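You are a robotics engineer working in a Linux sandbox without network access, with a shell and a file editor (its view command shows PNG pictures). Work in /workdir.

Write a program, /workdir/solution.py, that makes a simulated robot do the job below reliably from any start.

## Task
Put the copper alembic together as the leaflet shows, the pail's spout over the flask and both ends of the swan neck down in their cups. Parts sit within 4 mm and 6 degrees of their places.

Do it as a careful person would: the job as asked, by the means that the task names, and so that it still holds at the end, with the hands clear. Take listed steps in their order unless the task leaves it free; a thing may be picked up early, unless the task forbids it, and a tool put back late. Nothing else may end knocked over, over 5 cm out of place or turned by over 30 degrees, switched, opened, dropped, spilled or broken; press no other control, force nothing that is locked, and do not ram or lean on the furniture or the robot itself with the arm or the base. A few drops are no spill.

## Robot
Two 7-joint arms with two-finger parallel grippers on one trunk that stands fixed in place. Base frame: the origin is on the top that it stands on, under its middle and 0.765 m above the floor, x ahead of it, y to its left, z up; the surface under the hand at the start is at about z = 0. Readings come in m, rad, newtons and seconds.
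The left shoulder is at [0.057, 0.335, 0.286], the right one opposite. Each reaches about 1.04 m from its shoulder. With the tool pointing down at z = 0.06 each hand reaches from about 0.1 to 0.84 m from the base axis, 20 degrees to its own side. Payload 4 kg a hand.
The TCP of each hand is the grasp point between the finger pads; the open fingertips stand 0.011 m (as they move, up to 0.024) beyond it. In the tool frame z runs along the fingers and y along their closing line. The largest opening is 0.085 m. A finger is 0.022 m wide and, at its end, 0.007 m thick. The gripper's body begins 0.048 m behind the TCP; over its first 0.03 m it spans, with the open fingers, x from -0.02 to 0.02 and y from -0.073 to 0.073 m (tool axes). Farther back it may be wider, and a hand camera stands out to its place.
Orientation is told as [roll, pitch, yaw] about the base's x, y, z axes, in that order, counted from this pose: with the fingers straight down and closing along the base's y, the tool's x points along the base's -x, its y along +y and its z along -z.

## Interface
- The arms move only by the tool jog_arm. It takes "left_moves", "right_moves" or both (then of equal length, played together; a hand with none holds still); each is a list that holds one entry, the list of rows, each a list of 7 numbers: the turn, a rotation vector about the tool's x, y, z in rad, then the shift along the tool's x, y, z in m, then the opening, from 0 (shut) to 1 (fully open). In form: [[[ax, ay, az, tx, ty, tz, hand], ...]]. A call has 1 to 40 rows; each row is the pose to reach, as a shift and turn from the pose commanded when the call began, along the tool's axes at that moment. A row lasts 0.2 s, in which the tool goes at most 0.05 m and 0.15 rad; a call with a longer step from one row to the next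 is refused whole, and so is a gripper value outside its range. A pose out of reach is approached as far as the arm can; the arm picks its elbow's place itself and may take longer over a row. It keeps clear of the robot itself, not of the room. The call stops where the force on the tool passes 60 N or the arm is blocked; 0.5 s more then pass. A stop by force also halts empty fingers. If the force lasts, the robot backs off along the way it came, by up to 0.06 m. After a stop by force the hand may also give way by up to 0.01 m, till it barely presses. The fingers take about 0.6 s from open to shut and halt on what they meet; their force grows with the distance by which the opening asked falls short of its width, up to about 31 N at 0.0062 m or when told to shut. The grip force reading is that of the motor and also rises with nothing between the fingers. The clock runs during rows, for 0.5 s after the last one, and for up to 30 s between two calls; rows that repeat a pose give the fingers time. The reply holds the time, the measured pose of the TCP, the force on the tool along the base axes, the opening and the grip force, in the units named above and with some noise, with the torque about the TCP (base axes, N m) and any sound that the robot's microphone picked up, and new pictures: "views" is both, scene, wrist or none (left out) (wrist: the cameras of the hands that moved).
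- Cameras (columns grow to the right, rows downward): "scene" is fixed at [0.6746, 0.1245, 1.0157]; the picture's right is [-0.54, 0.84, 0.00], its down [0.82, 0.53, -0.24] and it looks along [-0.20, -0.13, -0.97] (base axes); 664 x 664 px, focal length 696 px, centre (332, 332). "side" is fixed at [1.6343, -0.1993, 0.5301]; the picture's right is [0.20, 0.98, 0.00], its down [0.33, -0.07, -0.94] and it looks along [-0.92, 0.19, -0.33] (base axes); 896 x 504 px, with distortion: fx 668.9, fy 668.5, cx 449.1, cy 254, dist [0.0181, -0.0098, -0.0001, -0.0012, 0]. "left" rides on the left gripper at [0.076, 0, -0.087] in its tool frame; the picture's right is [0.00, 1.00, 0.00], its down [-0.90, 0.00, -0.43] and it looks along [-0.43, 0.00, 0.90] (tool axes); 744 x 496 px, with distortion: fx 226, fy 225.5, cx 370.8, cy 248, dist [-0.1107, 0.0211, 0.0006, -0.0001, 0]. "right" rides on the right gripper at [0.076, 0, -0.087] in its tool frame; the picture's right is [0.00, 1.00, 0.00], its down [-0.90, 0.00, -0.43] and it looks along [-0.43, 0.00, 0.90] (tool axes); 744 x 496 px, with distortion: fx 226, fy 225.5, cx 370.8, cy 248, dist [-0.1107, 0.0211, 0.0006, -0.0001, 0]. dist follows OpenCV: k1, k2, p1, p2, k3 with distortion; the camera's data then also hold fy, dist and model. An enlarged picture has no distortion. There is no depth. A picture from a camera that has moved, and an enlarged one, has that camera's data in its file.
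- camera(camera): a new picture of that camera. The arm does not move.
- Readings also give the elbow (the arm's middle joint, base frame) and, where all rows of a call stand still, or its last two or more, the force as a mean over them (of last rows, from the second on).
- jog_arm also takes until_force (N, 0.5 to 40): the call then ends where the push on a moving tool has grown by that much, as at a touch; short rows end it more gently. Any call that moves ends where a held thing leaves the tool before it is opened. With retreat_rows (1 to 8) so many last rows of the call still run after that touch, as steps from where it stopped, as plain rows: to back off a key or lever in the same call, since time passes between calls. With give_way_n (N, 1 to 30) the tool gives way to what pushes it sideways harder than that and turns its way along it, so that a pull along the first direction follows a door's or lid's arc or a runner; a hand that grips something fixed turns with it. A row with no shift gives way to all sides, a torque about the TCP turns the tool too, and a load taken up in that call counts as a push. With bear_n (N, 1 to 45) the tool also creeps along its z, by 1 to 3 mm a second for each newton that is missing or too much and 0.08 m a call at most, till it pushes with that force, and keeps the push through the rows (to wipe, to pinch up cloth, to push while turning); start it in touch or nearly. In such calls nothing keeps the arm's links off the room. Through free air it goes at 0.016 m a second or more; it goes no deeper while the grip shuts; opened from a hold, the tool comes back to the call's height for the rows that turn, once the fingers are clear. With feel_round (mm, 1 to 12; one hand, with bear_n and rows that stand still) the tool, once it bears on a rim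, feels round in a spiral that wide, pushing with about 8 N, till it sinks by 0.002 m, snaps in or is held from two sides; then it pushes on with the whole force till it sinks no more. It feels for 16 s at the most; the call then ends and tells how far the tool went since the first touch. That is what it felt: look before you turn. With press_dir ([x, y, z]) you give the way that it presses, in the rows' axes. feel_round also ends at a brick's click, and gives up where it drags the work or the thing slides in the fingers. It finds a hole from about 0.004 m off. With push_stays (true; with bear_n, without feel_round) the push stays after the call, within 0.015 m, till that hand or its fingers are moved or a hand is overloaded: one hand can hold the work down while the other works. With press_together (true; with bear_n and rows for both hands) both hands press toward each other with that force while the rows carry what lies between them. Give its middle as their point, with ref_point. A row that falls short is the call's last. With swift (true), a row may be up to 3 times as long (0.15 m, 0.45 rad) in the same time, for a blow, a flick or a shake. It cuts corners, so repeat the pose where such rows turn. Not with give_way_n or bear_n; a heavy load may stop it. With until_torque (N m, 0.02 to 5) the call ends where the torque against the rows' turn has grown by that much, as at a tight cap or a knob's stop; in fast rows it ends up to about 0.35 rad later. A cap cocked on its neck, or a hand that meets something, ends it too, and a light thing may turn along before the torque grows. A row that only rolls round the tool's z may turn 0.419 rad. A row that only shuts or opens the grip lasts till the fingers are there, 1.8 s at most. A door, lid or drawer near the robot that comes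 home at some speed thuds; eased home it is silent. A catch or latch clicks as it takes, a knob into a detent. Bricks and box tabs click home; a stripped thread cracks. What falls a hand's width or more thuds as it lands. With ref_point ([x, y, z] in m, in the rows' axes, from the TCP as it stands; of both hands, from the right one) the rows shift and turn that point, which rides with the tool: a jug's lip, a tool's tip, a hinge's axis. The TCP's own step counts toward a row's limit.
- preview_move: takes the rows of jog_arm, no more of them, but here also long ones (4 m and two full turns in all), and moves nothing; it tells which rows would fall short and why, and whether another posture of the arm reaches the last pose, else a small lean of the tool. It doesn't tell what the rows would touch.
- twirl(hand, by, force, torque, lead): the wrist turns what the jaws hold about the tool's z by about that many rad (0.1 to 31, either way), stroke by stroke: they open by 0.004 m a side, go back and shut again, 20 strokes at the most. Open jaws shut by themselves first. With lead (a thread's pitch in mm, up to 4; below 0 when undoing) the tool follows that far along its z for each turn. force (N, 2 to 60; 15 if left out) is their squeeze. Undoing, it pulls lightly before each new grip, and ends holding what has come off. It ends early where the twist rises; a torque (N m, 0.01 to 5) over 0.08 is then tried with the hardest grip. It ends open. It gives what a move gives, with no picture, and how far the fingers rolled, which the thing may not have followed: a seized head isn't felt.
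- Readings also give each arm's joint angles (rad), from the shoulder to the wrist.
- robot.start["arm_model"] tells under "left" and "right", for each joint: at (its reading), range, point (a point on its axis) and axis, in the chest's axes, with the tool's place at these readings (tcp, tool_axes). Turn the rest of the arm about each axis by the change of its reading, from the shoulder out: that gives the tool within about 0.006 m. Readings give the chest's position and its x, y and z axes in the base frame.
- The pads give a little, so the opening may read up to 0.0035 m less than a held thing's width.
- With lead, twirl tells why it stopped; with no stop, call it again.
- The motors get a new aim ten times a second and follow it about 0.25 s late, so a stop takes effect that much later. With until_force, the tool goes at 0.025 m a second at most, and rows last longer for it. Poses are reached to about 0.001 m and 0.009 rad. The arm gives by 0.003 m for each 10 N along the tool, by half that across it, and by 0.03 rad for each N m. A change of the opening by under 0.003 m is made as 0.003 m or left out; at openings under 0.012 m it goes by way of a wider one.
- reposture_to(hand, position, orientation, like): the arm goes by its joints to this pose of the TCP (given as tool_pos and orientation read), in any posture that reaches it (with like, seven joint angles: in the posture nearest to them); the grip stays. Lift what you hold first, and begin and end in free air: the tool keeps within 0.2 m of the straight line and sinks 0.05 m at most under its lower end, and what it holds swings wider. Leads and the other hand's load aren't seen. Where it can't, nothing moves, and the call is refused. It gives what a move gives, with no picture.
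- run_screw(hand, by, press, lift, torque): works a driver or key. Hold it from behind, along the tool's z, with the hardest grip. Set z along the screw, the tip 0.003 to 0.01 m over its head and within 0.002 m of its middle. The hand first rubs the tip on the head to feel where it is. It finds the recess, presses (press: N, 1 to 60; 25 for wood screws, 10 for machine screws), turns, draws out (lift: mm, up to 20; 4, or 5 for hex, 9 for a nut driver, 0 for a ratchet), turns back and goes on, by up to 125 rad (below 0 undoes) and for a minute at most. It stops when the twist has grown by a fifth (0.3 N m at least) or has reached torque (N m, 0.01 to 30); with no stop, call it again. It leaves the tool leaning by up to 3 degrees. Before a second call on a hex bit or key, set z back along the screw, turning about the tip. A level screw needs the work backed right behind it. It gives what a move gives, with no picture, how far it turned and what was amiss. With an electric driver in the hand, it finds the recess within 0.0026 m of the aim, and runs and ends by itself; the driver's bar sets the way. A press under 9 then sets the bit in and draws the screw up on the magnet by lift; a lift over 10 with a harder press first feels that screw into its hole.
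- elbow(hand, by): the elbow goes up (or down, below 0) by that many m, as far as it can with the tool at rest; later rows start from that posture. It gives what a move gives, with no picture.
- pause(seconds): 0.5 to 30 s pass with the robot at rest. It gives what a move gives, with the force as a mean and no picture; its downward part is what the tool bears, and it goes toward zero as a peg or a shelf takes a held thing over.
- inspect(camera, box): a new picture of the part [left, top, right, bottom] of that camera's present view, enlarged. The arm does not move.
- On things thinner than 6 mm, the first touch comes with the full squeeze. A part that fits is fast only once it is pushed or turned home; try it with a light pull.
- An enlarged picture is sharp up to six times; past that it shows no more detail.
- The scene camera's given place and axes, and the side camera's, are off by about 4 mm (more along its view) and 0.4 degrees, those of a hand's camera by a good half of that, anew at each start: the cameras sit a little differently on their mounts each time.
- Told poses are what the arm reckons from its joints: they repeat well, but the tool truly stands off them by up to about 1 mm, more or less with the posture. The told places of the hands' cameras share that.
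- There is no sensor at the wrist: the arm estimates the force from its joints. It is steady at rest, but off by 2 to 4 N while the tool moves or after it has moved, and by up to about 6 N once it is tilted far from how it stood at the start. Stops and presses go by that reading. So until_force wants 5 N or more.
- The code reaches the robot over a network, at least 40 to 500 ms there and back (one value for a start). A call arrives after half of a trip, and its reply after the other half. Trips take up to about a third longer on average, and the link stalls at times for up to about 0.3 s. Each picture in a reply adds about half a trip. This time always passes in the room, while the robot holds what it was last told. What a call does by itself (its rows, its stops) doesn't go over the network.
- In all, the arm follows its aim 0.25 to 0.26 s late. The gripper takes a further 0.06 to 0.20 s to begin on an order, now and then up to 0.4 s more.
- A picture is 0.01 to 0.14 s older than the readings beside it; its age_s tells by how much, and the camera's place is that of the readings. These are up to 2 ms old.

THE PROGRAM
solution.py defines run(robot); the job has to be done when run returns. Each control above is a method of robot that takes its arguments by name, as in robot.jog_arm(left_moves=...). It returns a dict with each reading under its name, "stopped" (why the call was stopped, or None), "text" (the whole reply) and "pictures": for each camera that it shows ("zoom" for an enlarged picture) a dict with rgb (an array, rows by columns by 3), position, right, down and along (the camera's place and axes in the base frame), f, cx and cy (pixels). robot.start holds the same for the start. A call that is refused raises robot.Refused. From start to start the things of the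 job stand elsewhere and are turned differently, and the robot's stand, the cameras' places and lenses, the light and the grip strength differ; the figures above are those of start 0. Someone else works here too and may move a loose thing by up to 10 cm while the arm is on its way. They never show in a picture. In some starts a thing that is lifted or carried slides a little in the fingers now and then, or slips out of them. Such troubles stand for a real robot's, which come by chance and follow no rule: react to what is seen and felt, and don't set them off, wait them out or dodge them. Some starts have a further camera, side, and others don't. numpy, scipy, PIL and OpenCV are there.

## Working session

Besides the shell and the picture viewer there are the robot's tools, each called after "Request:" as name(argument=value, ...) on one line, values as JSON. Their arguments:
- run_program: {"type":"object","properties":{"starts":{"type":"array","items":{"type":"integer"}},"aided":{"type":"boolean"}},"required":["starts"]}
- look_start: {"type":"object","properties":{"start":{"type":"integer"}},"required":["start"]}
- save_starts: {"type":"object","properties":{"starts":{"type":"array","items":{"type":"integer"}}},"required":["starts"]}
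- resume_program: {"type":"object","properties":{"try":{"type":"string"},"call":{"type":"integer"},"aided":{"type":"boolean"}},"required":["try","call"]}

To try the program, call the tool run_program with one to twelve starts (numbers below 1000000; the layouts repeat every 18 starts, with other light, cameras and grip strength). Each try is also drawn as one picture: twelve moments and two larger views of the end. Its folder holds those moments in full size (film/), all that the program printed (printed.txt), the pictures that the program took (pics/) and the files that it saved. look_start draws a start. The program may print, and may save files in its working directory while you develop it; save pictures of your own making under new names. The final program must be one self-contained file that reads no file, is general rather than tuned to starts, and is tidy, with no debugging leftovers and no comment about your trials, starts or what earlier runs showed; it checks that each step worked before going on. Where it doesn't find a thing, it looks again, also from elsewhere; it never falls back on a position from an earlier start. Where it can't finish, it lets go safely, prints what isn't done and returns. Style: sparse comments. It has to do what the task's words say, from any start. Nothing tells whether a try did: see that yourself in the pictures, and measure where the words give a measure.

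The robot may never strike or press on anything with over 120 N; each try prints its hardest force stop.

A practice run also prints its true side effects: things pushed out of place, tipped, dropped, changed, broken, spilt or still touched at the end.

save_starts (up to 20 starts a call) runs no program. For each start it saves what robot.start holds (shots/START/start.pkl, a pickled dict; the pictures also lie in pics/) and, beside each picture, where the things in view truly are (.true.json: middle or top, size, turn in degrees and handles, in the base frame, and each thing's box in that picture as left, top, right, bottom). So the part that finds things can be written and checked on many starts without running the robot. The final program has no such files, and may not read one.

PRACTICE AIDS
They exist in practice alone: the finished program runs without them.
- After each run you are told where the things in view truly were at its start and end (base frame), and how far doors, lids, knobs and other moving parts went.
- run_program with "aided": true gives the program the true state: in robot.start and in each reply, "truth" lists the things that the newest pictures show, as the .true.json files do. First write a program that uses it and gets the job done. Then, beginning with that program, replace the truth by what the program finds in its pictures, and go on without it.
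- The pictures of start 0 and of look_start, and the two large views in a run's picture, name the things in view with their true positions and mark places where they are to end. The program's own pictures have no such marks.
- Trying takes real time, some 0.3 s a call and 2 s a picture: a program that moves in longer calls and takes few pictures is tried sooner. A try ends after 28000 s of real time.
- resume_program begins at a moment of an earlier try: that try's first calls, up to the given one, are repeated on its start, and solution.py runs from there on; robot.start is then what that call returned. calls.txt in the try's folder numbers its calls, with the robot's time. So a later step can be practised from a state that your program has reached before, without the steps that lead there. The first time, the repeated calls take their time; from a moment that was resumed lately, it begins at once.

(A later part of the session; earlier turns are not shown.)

Request:
run_program(starts=[143,144,145,146,147,148,149,150,151,152,153,155])

```text
start 143: the program ran to its end; ended at 644 s after 328 calls; force stops 0; side effects: none; picture: runs/043_start143/film.png
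truly, at the start (base frame, m): alembic stand middle [0.453, -0.036, 0.049], turned 132.0 degrees; spirit burner middle [0.832, -0.115, 0.028], turned 134.0 degrees; onion helmet middle [0.608, -0.163, 0.042], turned 134.0 degrees; iron brazier ring middle [0.716, -0.053, 0.037], turned -25.0 degrees; lavender column middle [0.668, -0.251, 0.038], turned 134.0 degrees; copper boiler middle [0.75, -0.179, 0.052], turned 134.0 degrees; swan neck middle [0.261, 0.128, 0.075], turned 134.0 degrees; brass sieve middle [0.7, 0.077, 0.015], turned 13.0 degrees; cooling coil middle [0.406, 0.226, 0.061], turned -40.0 degrees; cooling pail middle [0.316, 0.341, 0.046], turned 131.0 degrees; blue glass flask middle [0.444, 0.286, 0.036], turned -1.0 degrees; flower bunch middle [0.57, -0.456, 0.254], turned 45.0 degrees; alembic leaflet middle [0.258, -0.225, 0.133], turned 139.0 degrees; alembic part tray middle [0.33, 0.237, 0.043], turned 134.0 degrees; flower jug middle [0.598, -0.458, 0.101], turned -5.0 degrees; alembic part tray middle [0.725, -0.148, 0.007], turned 134.0 degrees
truly, at the end (base frame, m): alembic stand middle [0.453, -0.036, 0.049], turned 132.0 degrees; spirit burner middle [0.499, -0.087, 0.038], turned 176.0 degrees; onion helmet middle [0.499, -0.086, 0.229], turned 132.0 degrees; iron brazier ring middle [0.499, -0.086, 0.047], turned -47.0 degrees; lavender column middle [0.499, -0.086, 0.175], turned 131.0 degrees; copper boiler middle [0.499, -0.085, 0.111], turned 146.0 degrees; swan neck middle [0.462, -0.045, 0.251], turned 133.0 degrees; brass sieve middle [0.499, -0.085, 0.148], turned -4.0 degrees; cooling coil middle [0.424, -0.004, 0.147], turned 131.0 degrees; cooling pail middle [0.413, 0.008, 0.13], turned 132.0 degrees; blue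 glass flask middle [0.385, 0.04, 0.046], turned 11.0 degrees; alembic leaflet middle [0.258, -0.225, 0.133], turned 139.0 degrees; flower bunch middle [0.57, -0.456, 0.254], turned 45.0 degrees; alembic part tray middle [0.33, 0.237, 0.043], turned 134.0 degrees
The alembic is put together.

start 144: the program ran to its end; ended at 1692 s after 714 calls; force stops 0; side effects: none; picture: runs/043_start144/film.png
truly, at the start (base frame, m): alembic stand middle [0.459, -0.029, 0.049], turned 134.0 degrees; spirit burner middle [0.832, -0.115, 0.028], turned 134.0 degrees; onion helmet middle [0.608, -0.163, 0.042], turned 134.0 degrees; iron brazier ring middle [0.607, 0.017, 0.029], turned -163.0 degrees; lavender column middle [0.668, -0.251, 0.038], turned 134.0 degrees; copper boiler middle [0.75, -0.179, 0.052], turned 134.0 degrees; swan neck middle [0.274, 0.141, 0.075], turned 134.0 degrees; brass sieve middle [0.702, 0.076, 0.015], turned -84.0 degrees; cooling coil middle [0.338, 0.187, 0.061], turned 111.0 degrees; cooling pail middle [0.418, 0.312, 0.046], turned 152.0 degrees; blue glass flask middle [0.292, 0.291, 0.036], turned -31.0 degrees; alembic leaflet middle [0.279, -0.218, 0.133], turned 137.0 degrees; alembic part tray middle [0.344, 0.249, 0.043], turned 134.0 degrees; flower bunch middle [0.57, -0.456, 0.254], turned 45.0 degrees; alembic part tray middle [0.725, -0.148, 0.007], turned 134.0 degrees; flower jug middle [0.598, -0.458, 0.101], turned -5.0 degrees
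truly, at the end (base frame, m): alembic stand middle [0.459, -0.029, 0.049], turned 134.0 degrees; spirit burner middle [0.506, -0.079, 0.038], turned 177.0 degrees; onion helmet middle [0.613, -0.155, 0.042], turned 134.0 degrees; iron brazier ring middle [0.507, -0.078, 0.047], turned -166.0 degrees; lavender column middle [0.322, -0.402, 0.03], turned -41.0 degrees; copper boiler middle [0.507, -0.078, 0.111], turned 147.0 degrees; swan neck middle [0.274, 0.141, 0.075], turned 134.0 degrees; brass sieve middle [0.506, -0.079, 0.148], turned -85.0 degrees; cooling coil middle [0.338, 0.187, 0.061], turned 111.0 degrees; cooling pail middle [0.418, 0.312, 0.046], turned 152.0 degrees; blue glass flask middle [0.292, 0.291, 0.036], turned -31.0 degrees; alembic leaflet middle [0.279, -0.218, 0.133], turned 137.0 degrees; flower bunch middle [0.57, -0.456, 0.254], turned 45.0 degrees; alembic part tray middle [0.344, 0.249, 0.043], turned 134.0 degrees
Setback: the right arm did not arrive (stopped in row 1 (right hand): the held thing left the tool; the commanded pose is now the measured one).
Setback: the column is not to be seen.
Setback: the column is not to be seen.
Setback: the column is not to be seen.
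Setback: the column is not to be seen.
Setback: the column is not to be seen.
Setback: the column is not where it was.
Setback: the column is not to be seen.
Not in place: column, helmet, flask, pail, coil, neck.

start 145: the program ran to its end; ended at 776 s after 371 calls; force stops 0; side effects: none; picture: runs/043_start145/film.png
truly, at the start (base frame, m): alembic stand middle [0.49, -0.068, 0.049], turned 139.0 degrees; spirit burner middle [0.867, -0.15, 0.028], turned 134.0 degrees; onion helmet middle [0.643, -0.199, 0.042], turned 134.0 degrees; iron brazier ring middle [0.787, -0.074, 0.037], turned 134.0 degrees; lavender column middle [0.72, -0.298, 0.038], turned 71.0 degrees; copper boiler middle [0.786, -0.214, 0.052], turned 134.0 degrees; swan neck middle [0.31, 0.105, 0.075], turned 134.0 degrees; brass sieve middle [0.686, -0.016, 0.015], turned 9.0 degrees; cooling coil middle [0.299, 0.223, 0.061], turned -85.0 degrees; cooling pail middle [0.449, 0.303, 0.046], turned -45.0 degrees; blue glass flask middle [0.465, 0.202, 0.036], turned -150.0 degrees; alembic leaflet middle [0.292, -0.255, 0.133], turned 117.0 degrees; alembic part tray middle [0.379, 0.213, 0.043], turned 134.0 degrees; flower bunch middle [0.606, -0.491, 0.254], turned 45.0 degrees
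truly, at the end (base frame, m): alembic stand middle [0.49, -0.068, 0.049], turned 139.0 degrees; spirit burner middle [0.542, -0.113, 0.038], turned 138.0 degrees; onion helmet middle [0.543, -0.112, 0.229], turned 138.0 degrees; iron brazier ring middle [0.543, -0.112, 0.047], turned 139.0 degrees; lavender column middle [0.543, -0.112, 0.175], turned 64.0 degrees; copper boiler middle [0.543, -0.113, 0.111], turned 138.0 degrees; swan neck middle [0.5, -0.076, 0.251], turned 141.0 degrees; brass sieve middle [0.543, -0.113, 0.148], turned 13.0 degrees; cooling coil middle [0.457, -0.041, 0.147], turned 140.0 degrees; cooling pail middle [0.445, -0.029, 0.13], turned 139.0 degrees; blue glass flask middle [0.414, -0.001, 0.046], turned -161.0 degrees; alembic leaflet middle [0.292, -0.255, 0.133], turned 117.0 degrees; flower bunch middle [0.606, -0.491, 0.254], turned 45.0 degrees; alembic part tray middle [0.379, 0.213, 0.043], turned 134.0 degrees
truly, parts that move: giftbox right front ear turns from 90 (shut) to 0 (open) degrees: 0 at the start, 0 to 0 on the way, 0 at the end
Setback: the right arm did not arrive (stopped in row 9 (right hand): the held thing left the tool; the commanded pose is now the measured one).
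The alembic is put together.

start 146: the program ran to its end; ended at 689 s after 325 calls; force stops 0; side effects: none; picture: runs/043_start146/film.png
truly, at the start (base frame, m): alembic stand middle [0.44, -0.042, 0.049], turned 135.0 degrees; spirit burner middle [0.749, -0.055, 0.028], turned -175.0 degrees; onion helmet middle [0.623, -0.156, 0.042], turned 133.0 degrees; iron brazier ring middle [0.707, 0.053, 0.029], turned -149.0 degrees; lavender column middle [0.682, -0.244, 0.038], turned 133.0 degrees; copper boiler middle [0.765, -0.174, 0.052], turned 133.0 degrees; swan neck middle [0.276, 0.139, 0.075], turned 134.0 degrees; brass sieve middle [0.591, -0.039, 0.015], turned 126.0 degrees; cooling coil middle [0.283, 0.308, 0.061], turned -32.0 degrees; cooling pail middle [0.454, 0.257, 0.046], turned 147.0 degrees; blue glass flask middle [0.358, 0.218, 0.036], turned 154.0 degrees; alembic part tray middle [0.345, 0.247, 0.043], turned 134.0 degrees; alembic leaflet middle [0.271, -0.212, 0.133], turned 139.0 degrees; flower bunch middle [0.57, -0.456, 0.254], turned 45.0 degrees; flower jug middle [0.598, -0.458, 0.101], turned -5.0 degrees
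truly, at the end (base frame, m): alembic stand middle [0.44, -0.042, 0.049], turned 135.0 degrees; spirit burner middle [0.488, -0.09, 0.038], turned -175.0 degrees; onion helmet middle [0.487, -0.089, 0.229], turned 136.0 degrees; iron brazier ring middle [0.487, -0.09, 0.047], turned -169.0 degrees; lavender column middle [0.487, -0.089, 0.175], turned 178.0 degrees; copper boiler middle [0.487, -0.09, 0.111], turned 144.0 degrees; swan neck middle [0.448, -0.05, 0.251], turned 136.0 degrees; brass sieve middle [0.487, -0.09, 0.148], turned 126.0 degrees; cooling coil middle [0.408, -0.012, 0.147], turned 136.0 degrees; cooling pail middle [0.397, 0.0, 0.13], turned 135.0 degrees; blue glass flask middle [0.367, 0.031, 0.046], turned 153.0 degrees; alembic leaflet middle [0.271, -0.212, 0.133], turned 139.0 degrees; flower bunch middle [0.57, -0.456, 0.254], turned 45.0 degrees; alembic part tray middle [0.345, 0.247, 0.043], turned 134.0 degrees
The alembic is put together.

start 147: the program ran to its end; ended at 678 s after 307 calls; force stops 0; side effects: none; picture: runs/043_start147/film.png
truly, at the start (base frame, m): alembic stand middle [0.44, -0.04, 0.049], turned 135.0 degrees; spirit burner middle [0.839, -0.104, 0.028], turned 135.0 degrees; onion helmet middle [0.617, -0.159, 0.042], turned 135.0 degrees; iron brazier ring middle [0.7, 0.096, 0.029], turned -83.0 degrees; lavender column middle [0.679, -0.244, 0.038], turned 135.0 degrees; copper boiler middle [0.759, -0.17, 0.052], turned 135.0 degrees; swan neck middle [0.274, 0.141, 0.075], turned 134.0 degrees; brass sieve middle [0.627, 0.0, 0.015], turned 15.0 degrees; cooling coil middle [0.346, 0.141, 0.061], turned 45.0 degrees; cooling pail middle [0.394, 0.279, 0.046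], turned -45.0 degrees; blue glass flask middle [0.31, 0.329, 0.036], turned 115.0 degrees; alembic leaflet middle [0.296, -0.17, 0.133], turned 134.0 degrees; flower bunch middle [0.57, -0.456, 0.254], turned 45.0 degrees; alembic part tray middle [0.344, 0.249, 0.043], turned 134.0 degrees; flower jug middle [0.598, -0.458, 0.101], turned -5.0 degrees
truly, at the end (base frame, m): alembic stand middle [0.44, -0.04, 0.049], turned 135.0 degrees; spirit burner middle [0.489, -0.088, 0.038], turned 120.0 degrees; onion helmet middle [0.488, -0.087, 0.229], turned 136.0 degrees; iron brazier ring middle [0.489, -0.088, 0.047], turned -105.0 degrees; lavender column middle [0.488, -0.087, 0.175], turned 135.0 degrees; copper boiler middle [0.488, -0.087, 0.111], turned 138.0 degrees; swan neck middle [0.449, -0.048, 0.251], turned 135.0 degrees; brass sieve middle [0.488, -0.088, 0.148], turned 15.0 degrees; cooling coil middle [0.41, -0.009, 0.147], turned 136.0 degrees; cooling pail middle [0.398, 0.003, 0.13], turned 133.0 degrees; blue glass flask middle [0.368, 0.032, 0.046], turned -51.0 degrees; alembic leaflet middle [0.296, -0.17, 0.133], turned 134.0 degrees; flower bunch middle [0.57, -0.456, 0.254], turned 45.0 degrees; alembic part tray middle [0.344, 0.249, 0.043], turned 134.0 degrees
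truly, parts that move: giftbox right inner wall turns from 90 (shut) to 0 (open) degrees: 0 at the start, 0 to 0 on the way, 0 at the end
The alembic is put together.

start 148: the program ran to its end; ended at 659 s after 337 calls; force stops 0; side effects: none; picture: runs/043_start148/film.png
truly, at the start (base frame, m): alembic stand middle [0.526, -0.035, 0.049], turned 137.0 degrees; spirit burner middle [0.902, -0.115, 0.028], turned 134.0 degrees; onion helmet middle [0.678, -0.163, 0.042], turned 134.0 degrees; iron brazier ring middle [0.823, -0.039, 0.037], turned 134.0 degrees; lavender column middle [0.739, -0.251, 0.038], turned 134.0 degrees; copper boiler middle [0.821, -0.179, 0.052], turned 134.0 degrees; swan neck middle [0.349, 0.132, 0.075], turned 137.0 degrees; brass sieve middle [0.705, 0.037, 0.015], turned -88.0 degrees; cooling coil middle [0.378, 0.331, 0.061], turned -59.0 degrees; cooling pail middle [0.495, 0.212, 0.046], turned -141.0 degrees; blue glass flask middle [0.33, 0.246, 0.036], turned 29.0 degrees; alembic leaflet middle [0.337, -0.22, 0.133], turned 130.0 degrees; alembic part tray middle [0.413, 0.244, 0.043], turned 137.0 degrees; flower bunch middle [0.641, -0.456, 0.254], turned 45.0 degrees; flower jug middle [0.668, -0.458, 0.101], turned -5.0 degrees
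truly, at the end (base frame, m): alembic stand middle [0.526, -0.035, 0.049], turned 137.0 degrees; spirit burner middle [0.575, -0.081, 0.038], turned -164.0 degrees; onion helmet middle [0.576, -0.081, 0.229], turned 136.0 degrees; iron brazier ring middle [0.576, -0.082, 0.047], turned 77.0 degrees; lavender column middle [0.576, -0.082, 0.175], turned 136.0 degrees; copper boiler middle [0.576, -0.082, 0.111], turned 166.0 degrees; swan neck middle [0.535, -0.044, 0.251], turned 137.0 degrees; brass sieve middle [0.576, -0.082, 0.148], turned -84.0 degrees; cooling coil middle [0.494, -0.005, 0.147], turned 137.0 degrees; cooling pail middle [0.482, 0.006, 0.13], turned 137.0 degrees; blue glass flask middle [0.451, 0.034, 0.046], turned 31.0 degrees; alembic leaflet middle [0.337, -0.22, 0.133], turned 130.0 degrees; alembic part tray middle [0.413, 0.244, 0.043], turned 137.0 degrees; flower bunch middle [0.641, -0.456, 0.254], turned 45.0 degrees
The alembic is put together.

start 149: the program ran to its end; ended at 827 s after 357 calls; force stops 0; side effects: none; picture: runs/043_start149/film.png
truly, at the start (base frame, m): alembic stand middle [0.511, -0.04, 0.049], turned 135.0 degrees; spirit burner middle [0.711, 0.032, 0.02], turned 54.0 degrees; onion helmet middle [0.678, -0.163, 0.042], turned 134.0 degrees; iron brazier ring middle [0.823, -0.039, 0.037], turned 134.0 degrees; lavender column middle [0.759, -0.257, 0.038], turned 64.0 degrees; copper boiler middle [0.821, -0.179, 0.052], turned 134.0 degrees; swan neck middle [0.345, 0.141, 0.075], turned 134.0 degrees; brass sieve middle [0.767, 0.089, 0.015], turned 171.0 degrees; cooling coil middle [0.335, 0.228, 0.061], turned -149.0 degrees; cooling pail middle [0.459,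 0.293, 0.046], turned -57.0 degrees; blue glass flask middle [0.364, 0.323, 0.036], turned -104.0 degrees; alembic leaflet middle [0.358, -0.21, 0.133], turned 127.0 degrees; alembic part tray middle [0.414, 0.249, 0.043], turned 134.0 degrees; flower bunch middle [0.641, -0.456, 0.254], turned 45.0 degrees; flower jug middle [0.668, -0.458, 0.101], turned -5.0 degrees
truly, at the end (base frame, m): alembic stand middle [0.511, -0.04, 0.049], turned 135.0 degrees; spirit burner middle [0.559, -0.088, 0.038], turned 54.0 degrees; onion helmet middle [0.559, -0.088, 0.229], turned 134.0 degrees; iron brazier ring middle [0.559, -0.088, 0.047], turned -165.0 degrees; lavender column middle [0.558, -0.088, 0.175], turned 64.0 degrees; copper boiler middle [0.558, -0.088, 0.111], turned 148.0 degrees; swan neck middle [0.52, -0.049, 0.251], turned 135.0 degrees; brass sieve middle [0.557, -0.088, 0.148], turned 171.0 degrees; cooling coil middle [0.48, -0.01, 0.147], turned 135.0 degrees; cooling pail middle [0.469, 0.002, 0.13], turned 135.0 degrees; blue glass flask middle [0.439, 0.032, 0.046], turned -119.0 degrees; alembic leaflet middle [0.358, -0.21, 0.133], turned 127.0 degrees; alembic part tray middle [0.414, 0.249, 0.043], turned 134.0 degrees; flower bunch middle [0.641, -0.456, 0.254], turned 45.0 degrees
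Setback: the pail is not where it was.
The alembic is put together.

start 150: the program ran to its end; ended at 569 s after 291 calls; force stops 0; side effects: none; picture: runs/043_start150/film.png
truly, at the start (base frame, m): alembic stand middle [0.475, -0.075, 0.049], turned 135.0 degrees; spirit burner middle [0.699, 0.023, 0.02], turned 150.0 degrees; onion helmet middle [0.655, -0.193, 0.042], turned 136.0 degrees; iron brazier ring middle [0.795, -0.064, 0.037], turned 136.0 degrees; lavender column middle [0.644, -0.052, 0.03], turned -54.0 degrees; copper boiler middle [0.798, -0.204, 0.052], turned 136.0 degrees; swan neck middle [0.31, 0.105, 0.075], turned 134.0 degrees; brass sieve middle [0.843, -0.126, 0.023], turned -133.0 degrees; cooling coil middle [0.394, 0.107, 0.061], turned 42.0 degrees; cooling pail middle [0.425, 0.286, 0.046], turned 76.0 degrees; blue glass flask middle [0.487, 0.22, 0.036], turned -60.0 degrees; alembic part tray middle [0.379, 0.213, 0.043], turned 134.0 degrees; alembic leaflet middle [0.282, -0.253, 0.133], turned 146.0 degrees; flower bunch middle [0.606, -0.491, 0.254], turned 45.0 degrees
truly, at the end (base frame, m): alembic stand middle [0.475, -0.075, 0.049], turned 135.0 degrees; spirit burner middle [0.524, -0.123, 0.038], turned 135.0 degrees; onion helmet middle [0.523, -0.122, 0.229], turned 135.0 degrees; iron brazier ring middle [0.523, -0.123, 0.047], turned 135.0 degrees; lavender column middle [0.523, -0.122, 0.175], turned -54.0 degrees; copper boiler middle [0.523, -0.123, 0.111], turned 135.0 degrees; swan neck middle [0.485, -0.083, 0.251], turned 135.0 degrees; brass sieve middle [0.523, -0.123, 0.148], turned -148.0 degrees; cooling coil middle [0.445, -0.044, 0.147], turned 136.0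 degrees; cooling pail middle [0.433, -0.033, 0.13], turned 137.0 degrees; blue glass flask middle [0.403, -0.003, 0.046], turned -61.0 degrees; alembic leaflet middle [0.282, -0.253, 0.133], turned 146.0 degrees; flower bunch middle [0.606, -0.491, 0.254], turned 45.0 degrees; alembic part tray middle [0.379, 0.213, 0.043], turned 134.0 degrees
The alembic is put together.

start 151: the program ran to its end; ended at 652 s after 308 calls; force stops 0; side effects: none; picture: runs/043_start151/film.png
truly, at the start (base frame, m): alembic stand middle [0.471, -0.008, 0.049], turned 135.0 degrees; spirit burner middle [0.716, -0.064, 0.028], turned -44.0 degrees; onion helmet middle [0.654, -0.121, 0.042], turned 135.0 degrees; iron brazier ring middle [0.796, 0.006, 0.037], turned 135.0 degrees; lavender column middle [0.699, -0.185, 0.038], turned 48.0 degrees; copper boiler middle [0.797, -0.134, 0.052], turned 135.0 degrees; swan neck middle [0.31, 0.176, 0.075], turned 134.0 degrees; brass sieve middle [0.669, 0.056, 0.015], turned 93.0 degrees; cooling coil middle [0.398, 0.199, 0.061], turned 134.0 degrees; cooling pail middle [0.429, 0.323, 0.046], turned -128.0 degrees; blue glass flask middle [0.274, 0.296, 0.036], turned -77.0 degrees; alembic leaflet middle [0.302, -0.173, 0.133], turned 141.0 degrees; alembic part tray middle [0.379, 0.284, 0.043], turned 134.0 degrees; flower bunch middle [0.606, -0.421, 0.254], turned 45.0 degrees; flower jug middle [0.633, -0.423, 0.101], turned -5.0 degrees; alembic part tray middle [0.771, -0.104, 0.007], turned 135.0 degrees
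truly, at the end (base frame, m): alembic stand middle [0.471, -0.008, 0.049], turned 135.0 degrees; spirit burner middle [0.519, -0.055, 0.038], turned -43.0 degrees; onion helmet middle [0.519, -0.056, 0.229], turned 135.0 degrees; iron brazier ring middle [0.519, -0.055, 0.047], turned 135.0 degrees; lavender column middle [0.519, -0.056, 0.175], turned 78.0 degrees; copper boiler middle [0.519, -0.056, 0.111], turned 150.0 degrees; swan neck middle [0.48, -0.016, 0.251], turned 135.0 degrees; brass sieve middle [0.518, -0.055, 0.148], turned 93.0 degrees; cooling coil middle [0.441, 0.023, 0.147], turned 134.0 degrees; cooling pail middle [0.429, 0.034, 0.13], turned 134.0 degrees; blue glass flask middle [0.398, 0.064, 0.046], turned 0.0 degrees; alembic leaflet middle [0.302, -0.173, 0.133], turned 141.0 degrees; flower bunch middle [0.606, -0.421, 0.254], turned 45.0 degrees; alembic part tray middle [0.379, 0.284, 0.043], turned 134.0 degrees
The alembic is put together.

start 152: the program ran to its end; ended at 1341 s after 577 calls; force stops 0; side effects: none; picture: runs/043_start152/film.png
truly, at the start (base frame, m): alembic stand middle [0.503, -0.052, 0.049], turned 131.0 degrees; spirit burner middle [0.649, -0.023, 0.02], turned 142.0 degrees; onion helmet middle [0.687, -0.161, 0.042], turned 134.0 degrees; iron brazier ring middle [0.831, -0.036, 0.037], turned 134.0 degrees; lavender column middle [0.748, -0.248, 0.038], turned 134.0 degrees; copper boiler middle [0.83, -0.176, 0.052], turned 134.0 degrees; swan neck middle [0.336, 0.139, 0.075], turned 134.0 degrees; brass sieve middle [0.748, -0.078, 0.023], turned 55.0 degrees; cooling coil middle [0.466, 0.216, 0.061], turned 137.0 degrees; cooling pail middle [0.405, 0.359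, 0.046], turned 178.0 degrees; blue glass flask middle [0.317, 0.256, 0.036], turned -29.0 degrees; flower bunch middle [0.641, -0.456, 0.254], turned 45.0 degrees; alembic leaflet middle [0.306, -0.209, 0.133], turned 125.0 degrees; alembic part tray middle [0.405, 0.248, 0.043], turned 134.0 degrees; flower jug middle [0.668, -0.458, 0.101], turned -5.0 degrees; alembic part tray middle [0.804, -0.145, 0.007], turned 134.0 degrees
truly, at the end (base frame, m): alembic stand middle [0.503, -0.052, 0.049], turned 131.0 degrees; spirit burner middle [0.548, -0.103, 0.038], turned 176.0 degrees; onion helmet middle [0.548, -0.104, 0.229], turned 130.0 degrees; iron brazier ring middle [0.548, -0.103, 0.047], turned 148.0 degrees; lavender column middle [0.548, -0.103, 0.175], turned 133.0 degrees; copper boiler middle [0.548, -0.103, 0.111], turned 145.0 degrees; swan neck middle [0.513, -0.062, 0.251], turned 131.0 degrees; brass sieve middle [0.548, -0.103, 0.148], turned 95.0 degrees; cooling coil middle [0.475, -0.02, 0.147], turned 130.0 degrees; cooling pail middle [0.464, -0.007, 0.13], turned 130.0 degrees; blue glass flask middle [0.436, 0.025, 0.046], turned 27.0 degrees; alembic leaflet middle [0.306, -0.209, 0.133], turned 125.0 degrees; alembic part tray middle [0.405, 0.248, 0.043], turned 134.0 degrees; flower bunch middle [0.641, -0.456, 0.254], turned 45.0 degrees
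truly, parts that move: giftbox right inner wall turns from 90 (shut) to 0 (open) degrees: 0 at the start, 0 to 0 on the way, 0 at the end
Setback: the right arm did not arrive (stopped in row 11 (right hand): the held thing left the tool; the commanded pose is now the measured one).
Setback: the brazier is not where it was.
Setback: the neck is not where it was.
The alembic is put together.

start 153: the program ran to its end; ended at 647 s after 307 calls; force stops 0; side effects: none; picture: runs/043_start153/film.png
truly, at the start (base frame, m): alembic stand middle [0.44, -0.04, 0.049], turned 135.0 degrees; spirit burner middle [0.597, 0.011, 0.02], turned 145.0 degrees; onion helmet middle [0.608, -0.163, 0.042], turned 134.0 degrees; iron brazier ring middle [0.752, -0.039, 0.037], turned 134.0 degrees; lavender column middle [0.685, 0.046, 0.03], turned 78.0 degrees; copper boiler middle [0.729, -0.21, 0.052], turned 122.0 degrees; swan neck middle [0.274, 0.141, 0.075], turned 134.0 degrees; brass sieve middle [0.68, -0.094, 0.023], turned 134.0 degrees; cooling coil middle [0.363, 0.164, 0.061], turned 134.0 degrees; cooling pail middle [0.476, 0.288, 0.046], turned 8.0 degrees; blue glass flask middle [0.309, 0.281, 0.036], turned 11.0 degrees; alembic part tray middle [0.344, 0.249, 0.043], turned 134.0 degrees; alembic leaflet middle [0.264, -0.227, 0.133], turned 123.0 degrees; flower bunch middle [0.57, -0.456, 0.254], turned 45.0 degrees; alembic part tray middle [0.725, -0.148, 0.007], turned 134.0 degrees; flower jug middle [0.598, -0.458, 0.101], turned -5.0 degrees
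truly, at the end (base frame, m): alembic stand middle [0.44, -0.04, 0.049], turned 135.0 degrees; spirit burner middle [0.488, -0.088, 0.038], turned 145.0 degrees; onion helmet middle [0.49, -0.086, 0.229], turned 135.0 degrees; iron brazier ring middle [0.489, -0.087, 0.047], turned 136.0 degrees; lavender column middle [0.49, -0.087, 0.175], turned 78.0 degrees; copper boiler middle [0.49, -0.087, 0.111], turned 152.0 degrees; swan neck middle [0.45, -0.047, 0.251], turned 136.0 degrees; brass sieve middle [0.49, -0.086, 0.148], turned 134.0 degrees; cooling coil middle [0.409, -0.009, 0.147], turned 134.0 degrees; cooling pail middle [0.398, 0.003, 0.13], turned 134.0 degrees; blue glass flask middle [0.368, 0.033, 0.046], turned 71.0 degrees; alembic leaflet middle [0.264, -0.227, 0.133], turned 123.0 degrees; flower bunch middle [0.57, -0.456, 0.254], turned 45.0 degrees; alembic part tray middle [0.344, 0.249, 0.043], turned 134.0 degrees
The alembic is put together.

start 155: the program ran to its end; ended at 908 s after 402 calls; force stops 0; side effects: none; picture: runs/043_start155/film.png
truly, at the start (base frame, m): alembic stand middle [0.472, 0.052, 0.049], turned 135.0 degrees; spirit burner middle [0.703, 0.141, 0.02], turned -158.0 degrees; onion helmet middle [0.652, -0.051, 0.042], turned 134.0 degrees; iron brazier ring middle [0.868, 0.015, 0.037], turned 153.0 degrees; lavender column middle [0.713, -0.138, 0.038], turned 134.0 degrees; copper boiler middle [0.795, -0.065, 0.052], turned 134.0 degrees; swan neck middle [0.31, 0.247, 0.075], turned 134.0 degrees; brass sieve middle [0.638, 0.069, 0.015], turned 102.0 degrees; cooling coil middle [0.369, 0.274, 0.061], turned 87.0 degrees; cooling pail middle [0.428, 0.394, 0.046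], turned 75.0 degrees; blue glass flask middle [0.27, 0.382, 0.036], turned -98.0 degrees; flower bunch middle [0.606, -0.35, 0.254], turned 45.0 degrees; teapot lid middle [0.711, -0.69, 0.146], turned 45.0 degrees; alembic part tray middle [0.379, 0.355, 0.043], turned 134.0 degrees; flower jug middle [0.633, -0.352, 0.101], turned -5.0 degrees; teapot middle [0.715, -0.685, 0.074], turned 41.0 degrees
truly, at the end (base frame, m): alembic stand middle [0.472, 0.052, 0.049], turned 135.0 degrees; spirit burner middle [0.521, 0.004, 0.038], turned -155.0 degrees; onion helmet middle [0.522, 0.005, 0.229], turned 135.0 degrees; iron brazier ring middle [0.521, 0.004, 0.047], turned 75.0 degrees; lavender column middle [0.522, 0.005, 0.175], turned 149.0 degrees; copper boiler middle [0.522, 0.005, 0.111], turned -165.0 degrees; swan neck middle [0.482, 0.044, 0.251], turned 136.0 degrees; brass sieve middle [0.521, 0.005, 0.148], turned 103.0 degrees; cooling coil middle [0.442, 0.083, 0.147], turned 137.0 degrees; cooling pail middle [0.43, 0.094, 0.13], turned 136.0 degrees; blue glass flask middle [0.399, 0.124, 0.046], turned -37.0 degrees; flower bunch middle [0.606, -0.35, 0.254], turned 45.0 degrees; alembic leaflet middle [0.323, -0.094, 0.133], turned 141.0 degrees; alembic part tray middle [0.379, 0.355, 0.043], turned 134.0 degrees
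Setback: the burner is not where it was.
The alembic is put together.
```

```bash
cd /workdir; md5sum solution.py; ls runs | tail -30; cp -al runs/043_* dev/data/ 2>/dev/null; ls src; wc -l src/*.py
```

```text
9c0966dae5dbcb06cb0d7dbacd28166f  solution.py
039_start126
039_start127
039_start128
039_start129
039_start130
039_start131
040_start128
041_start132
041_start133
041_start134
041_start135
041_start137
041_start138
041_start139
041_start140
041_start141
041_start142
042_start137
043_start143
043_start144
043_start145
043_start146
043_start147
043_start148
043_start149
043_start150
043_start151
043_start152
043_start153
043_start155
00_head.py
10_shapes.py
20_parts.py
30_fit.py
40_arm.py
50_room.py
60_find.py
70_table.py
80_job.py
   78 src/00_head.py
  146 src/10_shapes.py
  139 src/20_parts.py
  176 src/30_fit.py
  224 src/40_arm.py
   99 src/50_room.py
  176 src/60_find.py
  342 src/70_table.py
  445 src/80_job.py
 1825 total
```

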